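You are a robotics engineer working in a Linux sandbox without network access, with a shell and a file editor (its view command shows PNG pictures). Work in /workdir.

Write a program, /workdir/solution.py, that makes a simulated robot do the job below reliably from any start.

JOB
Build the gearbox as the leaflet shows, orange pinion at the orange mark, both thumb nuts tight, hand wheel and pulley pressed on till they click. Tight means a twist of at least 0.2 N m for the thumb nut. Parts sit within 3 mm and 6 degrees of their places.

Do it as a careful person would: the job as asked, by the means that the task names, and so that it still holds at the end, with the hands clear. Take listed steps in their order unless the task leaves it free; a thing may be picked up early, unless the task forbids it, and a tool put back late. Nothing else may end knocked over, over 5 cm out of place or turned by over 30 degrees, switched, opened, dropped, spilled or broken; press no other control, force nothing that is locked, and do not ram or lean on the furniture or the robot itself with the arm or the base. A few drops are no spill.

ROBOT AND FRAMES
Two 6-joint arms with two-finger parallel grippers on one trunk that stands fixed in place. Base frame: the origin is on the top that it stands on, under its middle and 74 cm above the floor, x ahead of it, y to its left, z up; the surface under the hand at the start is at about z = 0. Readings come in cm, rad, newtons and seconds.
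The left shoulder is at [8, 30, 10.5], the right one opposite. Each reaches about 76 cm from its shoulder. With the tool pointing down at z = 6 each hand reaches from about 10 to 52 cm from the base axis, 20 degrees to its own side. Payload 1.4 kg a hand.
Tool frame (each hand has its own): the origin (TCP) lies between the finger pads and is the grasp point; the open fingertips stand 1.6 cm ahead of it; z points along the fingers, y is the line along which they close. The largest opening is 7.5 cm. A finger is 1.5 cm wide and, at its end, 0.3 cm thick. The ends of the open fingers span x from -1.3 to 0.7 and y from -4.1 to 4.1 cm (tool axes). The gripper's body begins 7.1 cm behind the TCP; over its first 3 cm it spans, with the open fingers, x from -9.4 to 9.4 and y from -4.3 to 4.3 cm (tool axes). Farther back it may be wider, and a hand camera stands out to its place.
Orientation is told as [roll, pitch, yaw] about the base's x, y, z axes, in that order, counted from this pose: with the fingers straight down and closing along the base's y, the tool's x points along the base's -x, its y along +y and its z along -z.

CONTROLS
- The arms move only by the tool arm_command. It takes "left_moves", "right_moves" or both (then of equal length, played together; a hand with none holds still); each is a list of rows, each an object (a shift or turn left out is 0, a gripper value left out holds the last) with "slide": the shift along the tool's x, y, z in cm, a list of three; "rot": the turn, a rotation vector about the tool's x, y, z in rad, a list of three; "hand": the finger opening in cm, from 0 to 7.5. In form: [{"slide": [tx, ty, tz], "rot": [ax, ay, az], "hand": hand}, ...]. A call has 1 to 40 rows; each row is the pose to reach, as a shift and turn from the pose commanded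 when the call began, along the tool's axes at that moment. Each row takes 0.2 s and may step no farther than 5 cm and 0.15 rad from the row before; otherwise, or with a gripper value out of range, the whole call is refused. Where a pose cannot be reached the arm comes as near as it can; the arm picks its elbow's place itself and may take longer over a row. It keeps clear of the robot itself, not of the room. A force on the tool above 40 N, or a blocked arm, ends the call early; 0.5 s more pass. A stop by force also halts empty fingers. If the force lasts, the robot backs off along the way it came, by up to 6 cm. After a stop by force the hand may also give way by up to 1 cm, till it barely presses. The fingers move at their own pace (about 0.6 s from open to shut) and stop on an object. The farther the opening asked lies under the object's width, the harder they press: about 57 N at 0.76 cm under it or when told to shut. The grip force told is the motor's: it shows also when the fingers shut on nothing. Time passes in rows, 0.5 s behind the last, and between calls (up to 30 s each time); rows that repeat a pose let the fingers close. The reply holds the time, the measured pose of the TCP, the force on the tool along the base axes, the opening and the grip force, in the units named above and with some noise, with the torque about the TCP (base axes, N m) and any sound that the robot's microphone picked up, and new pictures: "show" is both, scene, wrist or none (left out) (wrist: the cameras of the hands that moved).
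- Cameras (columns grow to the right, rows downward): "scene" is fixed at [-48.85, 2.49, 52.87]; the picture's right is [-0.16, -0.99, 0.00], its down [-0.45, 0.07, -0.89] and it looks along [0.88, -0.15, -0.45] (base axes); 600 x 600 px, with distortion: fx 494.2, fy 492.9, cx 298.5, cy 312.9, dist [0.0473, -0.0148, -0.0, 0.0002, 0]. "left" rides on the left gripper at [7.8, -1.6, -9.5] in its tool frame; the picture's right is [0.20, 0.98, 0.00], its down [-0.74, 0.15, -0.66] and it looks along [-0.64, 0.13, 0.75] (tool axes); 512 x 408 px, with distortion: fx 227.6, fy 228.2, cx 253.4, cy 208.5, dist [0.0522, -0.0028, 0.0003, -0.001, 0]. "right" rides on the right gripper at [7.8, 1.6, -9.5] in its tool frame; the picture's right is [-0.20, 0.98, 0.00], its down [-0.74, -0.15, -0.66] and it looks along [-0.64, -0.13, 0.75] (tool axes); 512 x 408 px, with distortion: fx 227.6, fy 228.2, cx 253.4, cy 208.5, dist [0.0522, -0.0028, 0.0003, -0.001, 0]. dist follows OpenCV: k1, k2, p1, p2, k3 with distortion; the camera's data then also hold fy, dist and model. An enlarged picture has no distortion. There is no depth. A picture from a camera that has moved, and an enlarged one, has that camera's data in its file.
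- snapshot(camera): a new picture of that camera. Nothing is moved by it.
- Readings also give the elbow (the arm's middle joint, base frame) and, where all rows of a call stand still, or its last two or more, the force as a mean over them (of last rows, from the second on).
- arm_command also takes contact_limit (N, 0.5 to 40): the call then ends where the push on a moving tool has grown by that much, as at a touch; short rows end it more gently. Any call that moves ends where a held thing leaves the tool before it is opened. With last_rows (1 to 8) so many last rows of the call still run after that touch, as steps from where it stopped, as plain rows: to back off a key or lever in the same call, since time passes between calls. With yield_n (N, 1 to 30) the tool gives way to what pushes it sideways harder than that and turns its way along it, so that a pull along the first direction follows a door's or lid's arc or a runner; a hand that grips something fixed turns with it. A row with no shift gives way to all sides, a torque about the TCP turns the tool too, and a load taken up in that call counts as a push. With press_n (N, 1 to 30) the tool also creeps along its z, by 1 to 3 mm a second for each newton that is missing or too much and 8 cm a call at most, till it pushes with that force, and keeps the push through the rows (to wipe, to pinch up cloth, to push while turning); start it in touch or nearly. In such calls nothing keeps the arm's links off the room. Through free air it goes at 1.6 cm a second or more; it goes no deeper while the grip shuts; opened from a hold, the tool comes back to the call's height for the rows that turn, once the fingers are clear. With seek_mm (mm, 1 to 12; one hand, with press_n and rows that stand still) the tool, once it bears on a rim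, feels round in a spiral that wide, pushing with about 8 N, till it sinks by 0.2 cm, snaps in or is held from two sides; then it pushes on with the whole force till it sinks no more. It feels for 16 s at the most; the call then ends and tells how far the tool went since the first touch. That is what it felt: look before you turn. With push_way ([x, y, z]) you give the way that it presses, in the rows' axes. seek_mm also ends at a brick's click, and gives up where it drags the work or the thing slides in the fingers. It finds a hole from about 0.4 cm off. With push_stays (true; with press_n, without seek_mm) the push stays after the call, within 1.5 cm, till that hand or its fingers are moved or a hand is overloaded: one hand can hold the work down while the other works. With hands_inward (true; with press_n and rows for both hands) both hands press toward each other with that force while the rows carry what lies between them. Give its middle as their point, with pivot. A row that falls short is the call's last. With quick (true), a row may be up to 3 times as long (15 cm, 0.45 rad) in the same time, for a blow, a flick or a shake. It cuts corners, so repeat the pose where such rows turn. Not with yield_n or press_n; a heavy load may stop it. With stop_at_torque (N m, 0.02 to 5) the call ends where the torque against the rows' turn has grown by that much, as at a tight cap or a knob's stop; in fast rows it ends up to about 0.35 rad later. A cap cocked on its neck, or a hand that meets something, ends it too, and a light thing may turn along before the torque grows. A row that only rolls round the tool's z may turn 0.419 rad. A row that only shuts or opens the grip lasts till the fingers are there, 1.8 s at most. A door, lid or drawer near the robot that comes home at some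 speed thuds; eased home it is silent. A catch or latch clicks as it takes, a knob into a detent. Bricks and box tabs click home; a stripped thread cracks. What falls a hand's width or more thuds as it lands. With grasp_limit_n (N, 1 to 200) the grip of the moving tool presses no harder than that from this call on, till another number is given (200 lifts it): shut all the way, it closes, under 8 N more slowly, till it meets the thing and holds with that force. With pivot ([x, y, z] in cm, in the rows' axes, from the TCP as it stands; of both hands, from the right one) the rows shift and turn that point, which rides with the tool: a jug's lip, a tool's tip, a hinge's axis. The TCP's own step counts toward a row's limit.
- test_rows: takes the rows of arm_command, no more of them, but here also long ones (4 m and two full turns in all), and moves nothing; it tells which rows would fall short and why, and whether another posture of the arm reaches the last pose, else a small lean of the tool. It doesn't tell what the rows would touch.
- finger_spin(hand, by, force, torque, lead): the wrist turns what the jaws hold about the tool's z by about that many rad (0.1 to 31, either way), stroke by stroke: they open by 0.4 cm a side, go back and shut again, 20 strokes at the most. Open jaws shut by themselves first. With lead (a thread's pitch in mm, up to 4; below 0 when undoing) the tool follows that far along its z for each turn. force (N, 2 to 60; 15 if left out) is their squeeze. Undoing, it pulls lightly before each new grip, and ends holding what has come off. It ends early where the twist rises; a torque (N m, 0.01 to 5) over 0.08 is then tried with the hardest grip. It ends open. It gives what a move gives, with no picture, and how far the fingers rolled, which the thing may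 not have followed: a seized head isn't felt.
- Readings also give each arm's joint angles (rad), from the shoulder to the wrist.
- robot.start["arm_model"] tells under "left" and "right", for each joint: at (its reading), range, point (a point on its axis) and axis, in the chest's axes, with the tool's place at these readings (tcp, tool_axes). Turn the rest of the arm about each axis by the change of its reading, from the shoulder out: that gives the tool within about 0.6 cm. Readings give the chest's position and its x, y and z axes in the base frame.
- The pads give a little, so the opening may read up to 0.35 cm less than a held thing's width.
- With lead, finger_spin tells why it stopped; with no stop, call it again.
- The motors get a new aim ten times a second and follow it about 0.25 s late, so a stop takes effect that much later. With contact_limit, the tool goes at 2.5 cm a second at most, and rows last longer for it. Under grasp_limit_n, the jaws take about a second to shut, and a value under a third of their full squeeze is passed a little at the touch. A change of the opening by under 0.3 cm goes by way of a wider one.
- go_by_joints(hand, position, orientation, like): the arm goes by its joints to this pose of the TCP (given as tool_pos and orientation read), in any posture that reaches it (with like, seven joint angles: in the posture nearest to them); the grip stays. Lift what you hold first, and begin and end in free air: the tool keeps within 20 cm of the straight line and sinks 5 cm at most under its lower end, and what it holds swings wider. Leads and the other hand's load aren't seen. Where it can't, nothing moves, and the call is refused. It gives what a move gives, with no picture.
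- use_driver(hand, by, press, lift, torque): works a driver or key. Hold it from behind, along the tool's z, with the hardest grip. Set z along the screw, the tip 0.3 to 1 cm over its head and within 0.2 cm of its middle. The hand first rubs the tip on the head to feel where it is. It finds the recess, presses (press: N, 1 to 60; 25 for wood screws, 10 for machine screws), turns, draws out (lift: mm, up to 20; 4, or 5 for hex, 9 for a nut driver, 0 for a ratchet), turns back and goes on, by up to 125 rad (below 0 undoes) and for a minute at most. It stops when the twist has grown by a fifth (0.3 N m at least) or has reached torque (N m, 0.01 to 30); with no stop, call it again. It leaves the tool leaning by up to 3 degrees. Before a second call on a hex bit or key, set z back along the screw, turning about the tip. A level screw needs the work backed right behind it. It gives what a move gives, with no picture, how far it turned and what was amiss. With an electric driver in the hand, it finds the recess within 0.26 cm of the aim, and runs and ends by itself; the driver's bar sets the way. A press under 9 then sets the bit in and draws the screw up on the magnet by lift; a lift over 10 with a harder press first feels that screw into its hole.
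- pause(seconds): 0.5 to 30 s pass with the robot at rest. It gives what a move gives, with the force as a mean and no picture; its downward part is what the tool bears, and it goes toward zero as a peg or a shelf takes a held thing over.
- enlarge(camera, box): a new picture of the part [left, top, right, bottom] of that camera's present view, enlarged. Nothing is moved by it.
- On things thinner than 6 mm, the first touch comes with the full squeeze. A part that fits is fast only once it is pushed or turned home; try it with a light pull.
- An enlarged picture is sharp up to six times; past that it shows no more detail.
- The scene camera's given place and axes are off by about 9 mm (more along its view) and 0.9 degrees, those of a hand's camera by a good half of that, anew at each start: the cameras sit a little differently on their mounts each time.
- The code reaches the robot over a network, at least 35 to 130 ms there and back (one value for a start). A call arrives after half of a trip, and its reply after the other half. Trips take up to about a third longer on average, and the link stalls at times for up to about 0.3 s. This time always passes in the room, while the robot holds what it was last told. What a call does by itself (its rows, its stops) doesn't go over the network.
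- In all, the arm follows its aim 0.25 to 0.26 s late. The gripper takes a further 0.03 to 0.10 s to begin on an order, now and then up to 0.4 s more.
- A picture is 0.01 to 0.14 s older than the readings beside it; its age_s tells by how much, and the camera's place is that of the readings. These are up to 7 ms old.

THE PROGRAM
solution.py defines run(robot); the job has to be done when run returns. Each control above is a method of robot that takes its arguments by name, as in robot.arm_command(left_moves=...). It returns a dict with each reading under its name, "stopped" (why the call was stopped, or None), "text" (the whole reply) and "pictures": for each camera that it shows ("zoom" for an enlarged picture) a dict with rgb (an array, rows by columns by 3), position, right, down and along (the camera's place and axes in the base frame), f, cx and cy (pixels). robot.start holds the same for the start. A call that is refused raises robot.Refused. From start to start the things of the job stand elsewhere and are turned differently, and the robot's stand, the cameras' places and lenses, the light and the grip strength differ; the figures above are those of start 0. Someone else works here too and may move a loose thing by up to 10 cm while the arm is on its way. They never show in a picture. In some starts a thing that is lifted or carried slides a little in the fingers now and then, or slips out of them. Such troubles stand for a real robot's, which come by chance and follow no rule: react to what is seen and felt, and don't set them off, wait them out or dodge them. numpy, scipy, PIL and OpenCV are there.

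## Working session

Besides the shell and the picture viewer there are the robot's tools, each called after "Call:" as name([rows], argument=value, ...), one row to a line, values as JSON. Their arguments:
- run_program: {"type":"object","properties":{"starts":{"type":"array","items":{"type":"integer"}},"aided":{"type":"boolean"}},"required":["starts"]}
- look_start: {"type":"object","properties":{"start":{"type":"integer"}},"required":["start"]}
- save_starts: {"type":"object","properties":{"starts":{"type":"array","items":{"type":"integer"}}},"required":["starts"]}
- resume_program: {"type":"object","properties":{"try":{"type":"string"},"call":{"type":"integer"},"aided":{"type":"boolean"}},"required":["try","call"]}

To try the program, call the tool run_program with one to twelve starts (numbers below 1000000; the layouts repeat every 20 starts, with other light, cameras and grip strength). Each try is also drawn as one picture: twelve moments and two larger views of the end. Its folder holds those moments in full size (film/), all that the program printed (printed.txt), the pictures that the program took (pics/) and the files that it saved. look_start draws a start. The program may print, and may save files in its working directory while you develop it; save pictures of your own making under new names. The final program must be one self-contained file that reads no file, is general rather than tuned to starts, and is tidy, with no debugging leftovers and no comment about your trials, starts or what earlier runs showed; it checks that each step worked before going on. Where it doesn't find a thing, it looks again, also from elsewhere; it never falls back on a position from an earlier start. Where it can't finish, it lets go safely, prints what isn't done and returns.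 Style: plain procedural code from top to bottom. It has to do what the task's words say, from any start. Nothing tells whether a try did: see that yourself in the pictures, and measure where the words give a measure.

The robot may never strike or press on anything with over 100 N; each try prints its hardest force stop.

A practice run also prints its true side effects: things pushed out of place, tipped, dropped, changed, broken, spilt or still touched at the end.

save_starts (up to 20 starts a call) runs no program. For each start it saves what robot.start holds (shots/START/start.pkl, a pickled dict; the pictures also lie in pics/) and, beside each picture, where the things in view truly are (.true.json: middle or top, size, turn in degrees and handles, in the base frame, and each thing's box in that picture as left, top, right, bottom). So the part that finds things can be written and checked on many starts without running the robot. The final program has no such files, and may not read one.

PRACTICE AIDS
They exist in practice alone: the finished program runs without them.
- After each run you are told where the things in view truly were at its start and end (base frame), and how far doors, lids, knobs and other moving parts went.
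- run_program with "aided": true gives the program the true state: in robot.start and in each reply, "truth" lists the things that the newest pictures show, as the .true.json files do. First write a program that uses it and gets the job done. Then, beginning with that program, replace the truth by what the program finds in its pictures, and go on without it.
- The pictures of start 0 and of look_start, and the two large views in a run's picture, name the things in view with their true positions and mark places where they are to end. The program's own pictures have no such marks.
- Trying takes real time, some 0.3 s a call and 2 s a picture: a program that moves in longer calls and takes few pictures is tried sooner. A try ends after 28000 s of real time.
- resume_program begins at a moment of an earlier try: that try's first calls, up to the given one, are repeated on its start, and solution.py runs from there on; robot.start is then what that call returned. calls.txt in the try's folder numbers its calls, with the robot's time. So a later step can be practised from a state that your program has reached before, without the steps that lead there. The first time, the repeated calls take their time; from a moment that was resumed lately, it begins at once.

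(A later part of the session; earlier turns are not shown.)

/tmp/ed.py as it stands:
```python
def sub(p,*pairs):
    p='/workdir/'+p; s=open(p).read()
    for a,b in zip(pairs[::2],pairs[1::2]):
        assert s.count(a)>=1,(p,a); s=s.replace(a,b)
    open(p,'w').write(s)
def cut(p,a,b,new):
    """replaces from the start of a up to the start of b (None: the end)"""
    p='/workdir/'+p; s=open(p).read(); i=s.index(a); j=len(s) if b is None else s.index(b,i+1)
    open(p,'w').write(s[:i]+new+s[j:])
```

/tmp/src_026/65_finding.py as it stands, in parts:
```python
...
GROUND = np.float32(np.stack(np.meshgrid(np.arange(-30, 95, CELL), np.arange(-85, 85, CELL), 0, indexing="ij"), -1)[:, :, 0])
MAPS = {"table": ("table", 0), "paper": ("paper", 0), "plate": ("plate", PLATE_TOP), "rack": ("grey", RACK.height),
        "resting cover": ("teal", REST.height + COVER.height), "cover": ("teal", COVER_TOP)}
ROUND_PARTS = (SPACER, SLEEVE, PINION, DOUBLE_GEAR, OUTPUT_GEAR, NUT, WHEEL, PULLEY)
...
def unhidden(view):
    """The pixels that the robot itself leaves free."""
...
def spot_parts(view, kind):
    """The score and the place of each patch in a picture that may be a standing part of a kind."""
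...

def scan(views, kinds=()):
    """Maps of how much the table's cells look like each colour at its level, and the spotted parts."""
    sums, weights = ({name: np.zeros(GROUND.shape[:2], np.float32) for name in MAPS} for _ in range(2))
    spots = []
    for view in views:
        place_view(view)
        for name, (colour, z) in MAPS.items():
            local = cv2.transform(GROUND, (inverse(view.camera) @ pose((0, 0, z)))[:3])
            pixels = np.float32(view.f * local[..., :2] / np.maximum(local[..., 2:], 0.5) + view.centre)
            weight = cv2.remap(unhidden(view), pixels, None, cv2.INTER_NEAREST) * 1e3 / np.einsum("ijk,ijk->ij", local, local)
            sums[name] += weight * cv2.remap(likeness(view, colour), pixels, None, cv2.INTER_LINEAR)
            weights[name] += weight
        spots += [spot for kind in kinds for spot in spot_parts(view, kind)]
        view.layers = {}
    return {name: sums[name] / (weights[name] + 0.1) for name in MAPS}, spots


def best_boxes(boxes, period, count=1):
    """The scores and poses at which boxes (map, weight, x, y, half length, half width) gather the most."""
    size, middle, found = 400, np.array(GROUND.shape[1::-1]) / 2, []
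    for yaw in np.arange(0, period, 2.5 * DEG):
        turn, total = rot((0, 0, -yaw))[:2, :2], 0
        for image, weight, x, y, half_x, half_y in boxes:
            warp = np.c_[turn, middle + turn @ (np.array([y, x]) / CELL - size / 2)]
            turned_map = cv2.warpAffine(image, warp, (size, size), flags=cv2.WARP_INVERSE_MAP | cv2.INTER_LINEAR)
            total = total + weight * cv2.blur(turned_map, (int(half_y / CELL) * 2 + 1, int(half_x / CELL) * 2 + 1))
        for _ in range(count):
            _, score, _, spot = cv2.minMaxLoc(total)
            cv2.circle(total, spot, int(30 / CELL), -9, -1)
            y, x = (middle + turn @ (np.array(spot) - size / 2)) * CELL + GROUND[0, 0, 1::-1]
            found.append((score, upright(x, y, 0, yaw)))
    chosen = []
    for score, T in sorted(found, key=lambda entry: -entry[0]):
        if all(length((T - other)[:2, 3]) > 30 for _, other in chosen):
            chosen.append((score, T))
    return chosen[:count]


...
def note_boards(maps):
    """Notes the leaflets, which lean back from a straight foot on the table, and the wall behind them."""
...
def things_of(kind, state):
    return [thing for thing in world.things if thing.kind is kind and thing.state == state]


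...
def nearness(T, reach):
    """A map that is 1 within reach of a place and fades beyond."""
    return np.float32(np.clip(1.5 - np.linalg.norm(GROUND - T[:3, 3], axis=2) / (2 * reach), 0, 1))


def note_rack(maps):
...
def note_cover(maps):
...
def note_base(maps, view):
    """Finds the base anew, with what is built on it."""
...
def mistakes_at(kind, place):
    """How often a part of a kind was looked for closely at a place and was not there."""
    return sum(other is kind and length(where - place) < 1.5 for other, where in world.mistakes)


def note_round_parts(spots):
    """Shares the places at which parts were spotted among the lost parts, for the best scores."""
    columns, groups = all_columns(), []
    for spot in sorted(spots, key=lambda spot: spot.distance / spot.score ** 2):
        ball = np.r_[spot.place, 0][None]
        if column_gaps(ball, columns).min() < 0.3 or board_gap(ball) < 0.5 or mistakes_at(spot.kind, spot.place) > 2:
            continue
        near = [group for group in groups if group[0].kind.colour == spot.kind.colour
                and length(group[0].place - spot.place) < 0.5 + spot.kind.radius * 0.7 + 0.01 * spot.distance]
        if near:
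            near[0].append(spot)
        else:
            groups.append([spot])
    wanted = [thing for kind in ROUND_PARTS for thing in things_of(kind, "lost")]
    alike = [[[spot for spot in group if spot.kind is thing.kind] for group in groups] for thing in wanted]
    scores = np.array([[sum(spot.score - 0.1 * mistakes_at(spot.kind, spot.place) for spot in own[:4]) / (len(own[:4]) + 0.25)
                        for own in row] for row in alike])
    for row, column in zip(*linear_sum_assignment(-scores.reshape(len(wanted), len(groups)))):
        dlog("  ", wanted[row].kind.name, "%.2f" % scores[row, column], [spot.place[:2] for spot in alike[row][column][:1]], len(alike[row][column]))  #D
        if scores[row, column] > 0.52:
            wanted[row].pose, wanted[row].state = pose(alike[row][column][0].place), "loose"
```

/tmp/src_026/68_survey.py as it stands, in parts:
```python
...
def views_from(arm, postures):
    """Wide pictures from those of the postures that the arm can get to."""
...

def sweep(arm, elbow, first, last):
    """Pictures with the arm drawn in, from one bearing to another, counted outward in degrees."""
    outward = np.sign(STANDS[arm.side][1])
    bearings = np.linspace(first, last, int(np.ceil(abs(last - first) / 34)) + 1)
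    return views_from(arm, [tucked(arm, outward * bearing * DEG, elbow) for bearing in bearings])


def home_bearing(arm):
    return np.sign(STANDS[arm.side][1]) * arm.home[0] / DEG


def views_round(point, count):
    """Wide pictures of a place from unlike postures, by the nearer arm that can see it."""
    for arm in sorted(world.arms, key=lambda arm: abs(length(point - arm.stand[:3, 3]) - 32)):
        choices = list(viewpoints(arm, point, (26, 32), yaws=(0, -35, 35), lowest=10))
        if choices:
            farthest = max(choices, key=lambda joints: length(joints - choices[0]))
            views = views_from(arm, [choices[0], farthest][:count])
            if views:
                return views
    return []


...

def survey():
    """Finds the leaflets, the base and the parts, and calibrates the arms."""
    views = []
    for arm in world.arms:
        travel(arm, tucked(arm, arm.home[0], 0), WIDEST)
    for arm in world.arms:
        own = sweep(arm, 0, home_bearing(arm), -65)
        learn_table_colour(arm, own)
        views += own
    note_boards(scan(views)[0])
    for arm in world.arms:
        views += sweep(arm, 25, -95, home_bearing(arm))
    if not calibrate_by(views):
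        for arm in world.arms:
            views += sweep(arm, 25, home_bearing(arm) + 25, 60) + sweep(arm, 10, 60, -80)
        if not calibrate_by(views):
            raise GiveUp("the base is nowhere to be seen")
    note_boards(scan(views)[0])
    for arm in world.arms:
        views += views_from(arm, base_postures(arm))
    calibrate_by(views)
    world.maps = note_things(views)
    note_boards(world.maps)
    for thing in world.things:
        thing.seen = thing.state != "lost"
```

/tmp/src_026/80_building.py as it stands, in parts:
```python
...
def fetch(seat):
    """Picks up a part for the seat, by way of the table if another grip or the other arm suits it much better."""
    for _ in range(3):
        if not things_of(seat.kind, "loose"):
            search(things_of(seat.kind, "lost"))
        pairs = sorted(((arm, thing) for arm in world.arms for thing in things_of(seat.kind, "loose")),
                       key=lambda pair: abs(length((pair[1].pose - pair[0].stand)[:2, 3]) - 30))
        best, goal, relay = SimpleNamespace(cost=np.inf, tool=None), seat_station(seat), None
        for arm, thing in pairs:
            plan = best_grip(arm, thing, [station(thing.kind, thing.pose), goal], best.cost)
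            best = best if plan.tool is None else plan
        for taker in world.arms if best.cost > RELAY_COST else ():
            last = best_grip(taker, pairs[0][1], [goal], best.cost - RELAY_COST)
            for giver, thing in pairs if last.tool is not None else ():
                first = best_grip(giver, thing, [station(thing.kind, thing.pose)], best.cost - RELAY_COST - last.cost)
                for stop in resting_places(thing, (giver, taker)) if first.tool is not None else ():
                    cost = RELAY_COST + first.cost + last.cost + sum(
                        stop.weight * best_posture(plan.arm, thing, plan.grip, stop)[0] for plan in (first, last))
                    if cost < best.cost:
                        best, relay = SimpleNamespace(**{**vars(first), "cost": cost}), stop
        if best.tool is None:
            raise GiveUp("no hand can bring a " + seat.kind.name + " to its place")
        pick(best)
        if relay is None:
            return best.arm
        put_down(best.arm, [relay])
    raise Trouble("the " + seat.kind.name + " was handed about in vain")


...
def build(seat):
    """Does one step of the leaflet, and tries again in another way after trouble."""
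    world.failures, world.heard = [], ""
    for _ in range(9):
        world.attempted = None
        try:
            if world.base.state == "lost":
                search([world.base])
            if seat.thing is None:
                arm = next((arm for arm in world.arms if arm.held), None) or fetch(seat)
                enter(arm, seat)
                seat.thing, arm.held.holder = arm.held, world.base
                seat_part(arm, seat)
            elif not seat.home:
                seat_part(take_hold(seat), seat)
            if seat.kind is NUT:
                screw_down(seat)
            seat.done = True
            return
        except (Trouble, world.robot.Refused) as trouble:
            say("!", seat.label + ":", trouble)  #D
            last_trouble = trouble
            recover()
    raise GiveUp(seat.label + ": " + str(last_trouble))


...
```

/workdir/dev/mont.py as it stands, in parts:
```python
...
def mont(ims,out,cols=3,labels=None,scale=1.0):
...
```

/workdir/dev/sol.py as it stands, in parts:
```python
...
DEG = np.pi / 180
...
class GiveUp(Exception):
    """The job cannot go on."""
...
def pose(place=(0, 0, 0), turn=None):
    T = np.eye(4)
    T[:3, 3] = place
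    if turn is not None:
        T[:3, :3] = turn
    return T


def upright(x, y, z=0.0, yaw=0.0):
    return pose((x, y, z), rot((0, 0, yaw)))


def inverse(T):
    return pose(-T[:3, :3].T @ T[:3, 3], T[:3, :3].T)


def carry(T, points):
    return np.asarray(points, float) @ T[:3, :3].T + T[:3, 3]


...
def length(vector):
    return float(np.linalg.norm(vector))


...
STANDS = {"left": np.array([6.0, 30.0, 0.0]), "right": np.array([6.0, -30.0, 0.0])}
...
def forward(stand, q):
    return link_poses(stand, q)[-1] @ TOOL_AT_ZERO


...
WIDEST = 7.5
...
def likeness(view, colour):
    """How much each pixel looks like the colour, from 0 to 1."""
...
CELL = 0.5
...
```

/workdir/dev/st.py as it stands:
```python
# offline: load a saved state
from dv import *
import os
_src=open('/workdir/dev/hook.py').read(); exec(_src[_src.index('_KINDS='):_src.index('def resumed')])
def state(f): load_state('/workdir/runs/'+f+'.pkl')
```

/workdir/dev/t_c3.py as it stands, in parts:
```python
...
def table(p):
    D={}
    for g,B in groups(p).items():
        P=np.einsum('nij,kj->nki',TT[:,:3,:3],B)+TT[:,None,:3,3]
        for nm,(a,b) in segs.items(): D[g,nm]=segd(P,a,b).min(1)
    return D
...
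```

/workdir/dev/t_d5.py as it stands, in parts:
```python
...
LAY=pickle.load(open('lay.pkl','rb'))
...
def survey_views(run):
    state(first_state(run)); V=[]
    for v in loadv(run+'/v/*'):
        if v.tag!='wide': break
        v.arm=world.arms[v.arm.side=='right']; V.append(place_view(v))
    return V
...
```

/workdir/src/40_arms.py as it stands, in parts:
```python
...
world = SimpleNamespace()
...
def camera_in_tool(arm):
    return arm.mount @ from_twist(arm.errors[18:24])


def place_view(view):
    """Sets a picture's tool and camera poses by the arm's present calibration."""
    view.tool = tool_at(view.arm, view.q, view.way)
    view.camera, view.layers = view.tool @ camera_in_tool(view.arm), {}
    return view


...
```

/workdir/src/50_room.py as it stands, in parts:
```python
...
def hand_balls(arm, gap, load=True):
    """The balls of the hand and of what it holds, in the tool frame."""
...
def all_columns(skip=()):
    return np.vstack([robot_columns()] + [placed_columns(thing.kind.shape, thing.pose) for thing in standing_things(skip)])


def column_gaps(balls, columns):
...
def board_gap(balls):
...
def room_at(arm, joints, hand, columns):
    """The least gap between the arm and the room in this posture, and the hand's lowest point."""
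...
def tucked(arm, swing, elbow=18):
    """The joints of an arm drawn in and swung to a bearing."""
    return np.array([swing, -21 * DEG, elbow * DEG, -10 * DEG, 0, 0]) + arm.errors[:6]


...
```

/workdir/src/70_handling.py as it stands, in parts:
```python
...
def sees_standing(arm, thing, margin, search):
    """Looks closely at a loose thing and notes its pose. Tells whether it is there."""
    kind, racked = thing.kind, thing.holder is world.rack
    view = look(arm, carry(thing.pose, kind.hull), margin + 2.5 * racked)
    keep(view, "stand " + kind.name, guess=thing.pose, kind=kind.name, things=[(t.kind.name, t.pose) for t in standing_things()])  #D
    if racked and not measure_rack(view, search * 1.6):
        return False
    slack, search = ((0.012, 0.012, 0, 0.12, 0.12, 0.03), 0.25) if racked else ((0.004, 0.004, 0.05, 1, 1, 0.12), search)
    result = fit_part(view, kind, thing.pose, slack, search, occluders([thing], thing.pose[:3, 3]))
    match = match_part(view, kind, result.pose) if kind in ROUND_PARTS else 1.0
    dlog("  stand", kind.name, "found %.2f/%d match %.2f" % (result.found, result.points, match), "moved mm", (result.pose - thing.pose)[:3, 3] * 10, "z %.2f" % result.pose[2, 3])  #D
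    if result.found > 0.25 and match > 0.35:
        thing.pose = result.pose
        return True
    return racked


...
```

```bash
cd /workdir && cat > /tmp/e1.py <<'E'
exec(open('/workdir/dev/ed.py').read())
cut('src/65_finding.py','def scan(','def best_boxes(','''def scan(views, kinds=(), findings=None):
    """Adds pictures to the findings: maps of how much the table's cells look like each colour at its level, and spotted parts."""
    blank = {name: np.zeros(GROUND.shape[:2], np.float32) for name in MAPS}
    findings = findings or SimpleNamespace(sums=blank, weights=dict(blank), spots=[], view=None)
    for view in views:
        findings.view = place_view(view)
        for name, (colour, z) in MAPS.items():
            local = cv2.transform(GROUND, (inverse(view.camera) @ pose((0, 0, z)))[:3])
            pixels = np.float32(view.f * local[..., :2] / np.maximum(local[..., 2:], 0.5) + view.centre)
            weight = cv2.remap(unhidden(view), pixels, None, cv2.INTER_NEAREST) * 1e3 / np.einsum("ijk,ijk->ij", local, local)
            findings.sums[name] = findings.sums[name] + weight * cv2.remap(likeness(view, colour), pixels, None, cv2.INTER_LINEAR)
            findings.weights[name] = findings.weights[name] + weight
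        findings.spots += [spot for kind in kinds for spot in spot_parts(view, kind)]
        view.layers = {}
    findings.maps = {name: findings.sums[name] / (findings.weights[name] + 0.1) for name in MAPS}
    return findings


''')
cut('src/65_finding.py','def note_round_parts(',None,'''def note_round_parts(spots, least_score):
    """Shares the places at which parts were spotted among the lost parts. Gives the places that remain in doubt."""
    columns, groups, doubts = all_columns(), [], []
    for spot in sorted(spots, key=lambda spot: spot.distance / spot.score ** 2):
        ball = np.r_[spot.place, 0][None]
        if column_gaps(ball, columns).min() < 0.3 or board_gap(ball) < 0.5 or mistakes_at(spot.kind, spot.place) > 2:
            continue
        near = [group for group in groups if group[0].kind.colour == spot.kind.colour
                and length(group[0].place - spot.place) < 0.5 + spot.kind.radius * 0.7 + 0.01 * spot.distance]
        if near:
            near[0].append(spot)
        elif min(length(spot.place - stand) for stand in STANDS.values()) < 70:
            groups.append([spot])
    wanted = [thing for kind in ROUND_PARTS for thing in things_of(kind, "lost")]
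    alike = [[[spot for spot in group if spot.kind is thing.kind][:4] for group in groups] for thing in wanted]
    scores = np.array([[sum(spot.score - 0.1 * mistakes_at(spot.kind, spot.place) for spot in own) / (len(own) + 0.6)
                        for own in row] for row in alike])
    for row, column in zip(*linear_sum_assignment(-scores.reshape(len(wanted), len(groups)))):
        dlog("  ", wanted[row].kind.name, "%.2f" % scores[row, column], [spot.place[:2] for spot in alike[row][column][:1]], len(alike[row][column]))  #D
        if scores[row, column] > least_score:
            wanted[row].pose, wanted[row].state = pose(alike[row][column][0].place), "loose"
        elif scores[row, column] > 0.35:
            doubts.append(pose(alike[row][column][0].place))
    return doubts
''')
cut('src/68_survey.py','def views_round(','def survey(','''def lost_kinds():
    return [kind for kind in ROUND_PARTS if things_of(kind, "lost")]


def note_things(findings, least_score):
    """Notes those of the lost things that have been found. Gives the places that remain in doubt."""
    if world.base.state == "lost":
        note_base(findings.maps, findings.view)
    if world.cover.state == "lost":
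        note_cover(findings.maps)
    if world.rack.state == "lost":
        note_rack(findings.maps)
    return note_round_parts(findings.spots, least_score)


def lookouts():
    """Postures from which the hand cameras look over the table."""
    return [(arm, np.array([swing, shoulder, elbow, -10, 0, spin]) * DEG + arm.errors[:6])
            for arm in world.arms for swing in range(-120, 121, 20) for spin in (0, -90, 90)
            for shoulder, elbow in ((-21, 25), (-21, 2), (3, 0), (25, -27))]


def shown_by(arm, joints, cells):
    """How well a posture shows each of these cells, in the part of the picture that is above the fingers."""
    local = carry(inverse(forward(arm.stand, joints) @ camera_in_tool(arm)), cells)
    flat = local[:, :2] / np.maximum(local[:, 2:], 1e-3)
    return (np.abs(flat[:, 0]) < 0.98) * (np.abs(flat[:, 1] + 0.48) < 0.33) * (1 - np.exp(-500 / (local ** 2).sum(1)))


def search(things, effort, findings=None):
    """Looks wherever least has been seen, first round the places at which these lost things were. Tells whether one was found."""
    postures, cells, findings = lookouts(), GROUND[::4, ::4].reshape(-1, 3), findings or scan([])
    open_table = np.array([board_gap(np.r_[cell, 0][None]) > 0 for cell in cells])
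    open_table &= np.min([np.linalg.norm(cells - stand, axis=1) for stand in STANDS.values()], 0) < 65
    likely = nearness(world.base.pose, 35) + 0.1 + 30 * sum(nearness(thing.pose, 6) for thing in things if thing.seen)
    doubts = note_round_parts(findings.spots, 1.0)
    for count in range(effort):
        need = (likely + 200 * sum(nearness(T, 1.5) for T in doubts)) * np.exp(-findings.weights["table"] / 2)
        need = need[::4, ::4].ravel() * open_table
        postures.sort(key=lambda entry: need @ shown_by(*entry, cells) / (2 + length(entry[1] - entry[0].q)))
        views = []
        while postures and not views:
            arm, joints = postures.pop()
            views = views_from(arm, [joints])
        if views:
            doubts = note_things(scan(views, lost_kinds(), findings), max(0.45, 0.56 - 0.01 * count))
        if any(thing.state != "lost" for thing in things):
            return True
    return False


''')
sub('src/68_survey.py',"note_boards(scan(views)[0])","note_boards(scan(views).maps)")
cut('src/68_survey.py','    world.maps = note_things(views)',None,'''    findings = scan(views, ROUND_PARTS)
    note_things(findings, 0.56)
    note_boards(findings.maps)
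    while lost_things() and search(lost_things(), 10, findings):
        continue
    world.maps = findings.maps
    for thing in world.things:
        thing.seen = thing.state != "lost"
''')
sub('src/68_survey.py','def lost_kinds():','''def lost_things():
    return [thing for thing in world.things if thing.state == "lost"]


def lost_kinds():''')
sub('src/80_building.py','''        if not things_of(seat.kind, "loose"):
            search(things_of(seat.kind, "lost"))
''','''        if things_of(seat.kind, "lost"):
            search(things_of(seat.kind, "lost"), 5 if things_of(seat.kind, "loose") else 40)
        if not things_of(seat.kind, "loose"):
            raise GiveUp("the " + seat.kind.name + " is nowhere to be seen")
''','''            if world.base.state == "lost":
                search([world.base])
''','''            if world.base.state == "lost" and not search([world.base], 30):
                raise GiveUp("the base is nowhere to be seen")
''')
sub('src/70_handling.py',"if result.found > 0.25 and match > 0.35:","if result.found > 0.25 and match > (0.15 if result.found > 0.7 else 0.35):")
E
python3 /tmp/e1.py; cd dev; cat > t_d6.py <<'E'
from t_d5 import *
def dlog(*a): print(*a)
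import t_d5,st,dv
for run in ['022_start%d'%s for s in range(63,71)]:
    V=survey_views(run)
    for t in world.things:
        if t.kind in ROUND_PARTS: t.state='lost'
    t0=time.time(); F=scan(V,ROUND_PARTS); d=note_things(F,0.56)
    L=LAY[int(run[-2:])%20]; tr=np.array([v['centre'][:2] for v in L.values()])
    print(run,'%.1fs'%(time.time()-t0),'lost',[t.kind.name for t in lost_things()],'doubts',[T[:2,3].round(1) for T in d],'odd',[(t.kind.name,t.pose[:2,3].round(1)) for t in world.things if t.kind in ROUND_PARTS and t.state=='loose' and np.linalg.norm(tr-t.pose[:2,3],axis=1).min()>1.2])
picked=[]
def vf(arm,ps):
    ok=room_at(arm, ps[0], hand_balls(arm, WIDEST), all_columns())[0] > 0.8
    if not ok: return []
    print(arm.side,ps[0]/DEG); v=SimpleNamespace(**vars([v for v in V if v.arm is arm][0])); v.q=arm.q=ps[0]-arm.errors[:6]; v.rgb=v.rgb*0; v.other=v.other[:0]; return [v]
dv.views_from=vf
t0=time.time(); search(lost_things(),6,F); print(time.time()-t0)
E
python3 t_d6.py
```

```text
022_start63 3.6s lost [] doubts [] odd [('thumb nut', array([ 51.6, -17.4])), ('pulley', array([ 44. , -55.1])), ('hand wheel', array([ 61.8, -25.3]))]
022_start64 3.6s lost ['output gear', 'sleeve'] doubts [array([0.2, 7. ]), array([ 16.1, -34.4])] odd [('pulley', array([ 27., -38.])), ('hand wheel', array([ 46. , -43.9]))]
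022_start65 3.6s lost ['spacer', 'sleeve'] doubts [array([12.4, 24. ]), array([11.1,  3.4])] odd [('thumb nut', array([ 46.3, -20.3])), ('pulley', array([ 48.8, -50.9])), ('hand wheel', array([ 70. , -18.6]))]
022_start66 3.4s lost ['sleeve'] doubts [array([29.1, 41.8])] odd [('spacer', array([15.3,  8.2])), ('pinion', array([20.5, -3.3])), ('pulley', array([ 21.1, -23.5])), ('hand wheel', array([ 54.9, -22. ]))]
022_start67 3.4s lost [] doubts [] odd [('pulley', array([ 24.2, -28.5])), ('hand wheel', array([ 46.4, -18.4]))]
022_start68 3.1s lost [] doubts [] odd [('pulley', array([ 32.5, -33.1])), ('hand wheel', array([ 36.4, -41.7]))]
022_start69 3.0s lost ['spacer'] doubts [array([ 9.1, 17.5])] odd [('pulley', array([ 28.5, -29.8]))]
022_start70 2.9s lost ['hand wheel'] doubts [] odd [('thumb nut', array([ 48.6, -21.2])), ('pulley', array([ 51.7, -42.2]))]
left [-120.087  -20.87     2.228   -4.638   -0.897  -91.552]
left [-120.087    3.13     0.228   -4.638   -0.897  -91.552]
left [-120.087   25.13   -26.772   -4.638   -0.897  -91.552]
right [-19.909 -20.615   0.994  -6.692   1.488  -0.387]
right [-79.909 -20.615   0.994  -6.692   1.488  -0.387]
right [-99.909 -20.615   0.994  -6.692   1.488  -0.387]
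1.5604724884033203
```

```bash
cd /workdir/dev && for r in ../runs/022_start*; do grep leaflets $r/dlog.txt | tail -1 | sed 's/array//g' | cut -c1-150; done; cat > t_d7.py <<'E'
from t_d5 import *
for k,L in LAY.items():
    b=[v for v in L.values() if 'base' in v['name']]
    if not b: continue
    T=upright(*b[0]['centre'][:2],0,b[0]['yaw']*DEG); P=carry(inverse(T),[v['centre'] for v in L.values()])
    print(k,np.round(b[0]['centre'][:2]),round(b[0]['yaw']),P[:,:2].min(0).round(),P[:,:2].max(0).round(),end=' | ' if k%2==0 else '\n')
ims=[]
for run in ['022_start%d'%s for s in (64,66,69,70)]:
    V=survey_views(run); F=scan(V); m=F.maps
    im=np.uint8(255*np.clip(np.dstack([m['paper'],m['table'],m['paper']]),0,1)).copy()
    for b in world.boards[:-1]:
        P=carry(b.pose,[(-21.5,0,0),(21.5,0,0)]); cv2.line(im,*[(int((y+85)/CELL),int((x+30)/CELL)) for x,y,_ in P],(0,0,255),1)
    ims.append(im[::-1,::-1])
mont(ims,'/tmp/a.png',4,['64','66','69','70'],1)
E
python3 t_d7.py
```

```text
[62 106s] leaflets [(3.14, ([47.23, -2.  ]), -50), (2.33, ([ 16.32, -36.05]), 117), (2.3, ([ 32.5 , -62.93]), 135)]
[61 100s] leaflets [(2.97, ([ 53., -13.]), -90), (2.38, ([49., 50.]), 0), (2.31, ([18.62, -0.67]), 152)]
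[61 98s] leaflets [(3.13, ([48.04, -0.68]), -48), (2.57, ([ 70.67, -20.88]), -30), (2.38, ([ 32.85, -62.58]), 135)]
[58 95s] leaflets [(2.88, ([53.5,  7. ]), -90), (2.54, ([ 53.39, -60.04]), -100), (2.39, ([23.55, 16.28]), -85)]
[61 109s] leaflets [(2.95, ([53.5,  7.5]), -90), (2.51, ([60.16, 36.9 ]), -118), (2.5, ([ 53.88, -60.13]), -100)]
[60 96s] leaflets [(2.79, ([54., -1.]), -90), (2.4, ([20.39, 11.07]), -80), (2.39, ([56.34, 52.56]), 7)]
[60 100s] leaflets [(2.9, ([51.55, 12.18]), -93), (2.51, ([ 53.39, -60.04]), -100), (2.35, ([48.89, 60.27]), 2)]
[59 90s] leaflets [(3.09, ([45.98,  0.83]), -48), (2.35, ([ 17.42, -36.27]), 115), (2.29, ([ 65.38, -22.98]), -45)]
3 [ 31. -16.] -45 [-37. -17.] [34. 19.]
16 [32. -8.] -176 [-32. -25.] [38. 12.] | 14 [23. -4.] 176 [-25. -35.] [13. 31.] | 19 [27. 41.] 80 [-37. -30.] [34. 14.]
13 [ 19. -19.] 177 [-38. -42.] [ 5. 25.]
8 [26.  8.] 100 [-44. -24.] [25. 13.] | 2 [ 31. -22.] 58 [ -5. -24.] [30. 47.] | 5 [ 30. -16.] -50 [-42.  -9.] [32. 21.]
17 [25. -7.] -158 [-37. -26.] [14. 31.]
15 [ 34. -11.] -83 [-39. -20.] [32. 18.]
6 [29.  9.] -89 [-33. -21.] [33. 20.] | 7 [32.  5.] -83 [-37. -22.] [30. 18.]
1 [21.  2.] -30 [-14. -24.] [31. 49.]
9 [31.  8.] -92 [-37. -16.] [35. 21.]
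11 [30.  7.] -90 [-33. -13.] [28. 14.]
10 [ 27. -15.] -46 [-37. -16.] [31. 28.] | 4 [21. -8.] 144 [-30. -47.] [16. 24.] | 12 [ 28. -24.] 44 [ -9. -26.] [19. 40.] | 0 [ 31. -25.] 43 [ -1. -20.] [22. 39.] | 18 [22. -4.] -34 [-10. -22.] [32. 44.] | 
```

View /tmp/a.png

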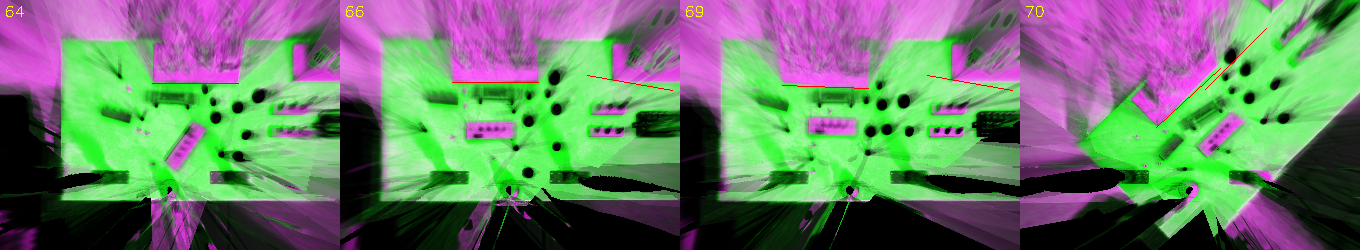

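```bash
cd /workdir && cat > /tmp/e1.py <<'E'
exec(open('/workdir/dev/ed.py').read())
sub('src/65_finding.py',"cv2.circle(total, spot, int(30 / CELL), -9, -1)","cv2.circle(total, spot, int(50 / CELL), -9, -1)",
"if all(length((T - other)[:2, 3]) > 30 for _, other in chosen):","if all(length((T - other)[:2, 3]) > 50 for _, other in chosen):")
sub('src/68_survey.py',"nearness(world.base.pose, 35) + 0.1 +","nearness(world.base.pose, 25) + 0.05 +",
"""    return [(arm, np.array([swing, shoulder, elbow, -10, 0, spin]) * DEG + arm.errors[:6])
            for arm in world.arms for swing in range(-120, 121, 20) for spin in (0, -90, 90)""",
"""    return [(arm, np.array([outward(arm) * bearing, shoulder, elbow, -10, 0, spin]) * DEG + arm.errors[:6])
            for arm in world.arms for bearing in range(-120, 81, 20) for spin in (0, -90, 90)""",
"""    outward = np.sign(STANDS[arm.side][1])
""","","tucked(arm, outward * bearing","tucked(arm, outward(arm) * bearing",
"    return np.sign(STANDS[arm.side][1]) * arm.home[0] / DEG","    return outward(arm) * arm.home[0] / DEG",
"def sweep(","""def outward(arm):
    return np.sign(STANDS[arm.side][1])


def sweep(""")
E
python3 /tmp/e1.py; python3 dev/build.py dev/hook.py
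```

```text
2163 lines
```

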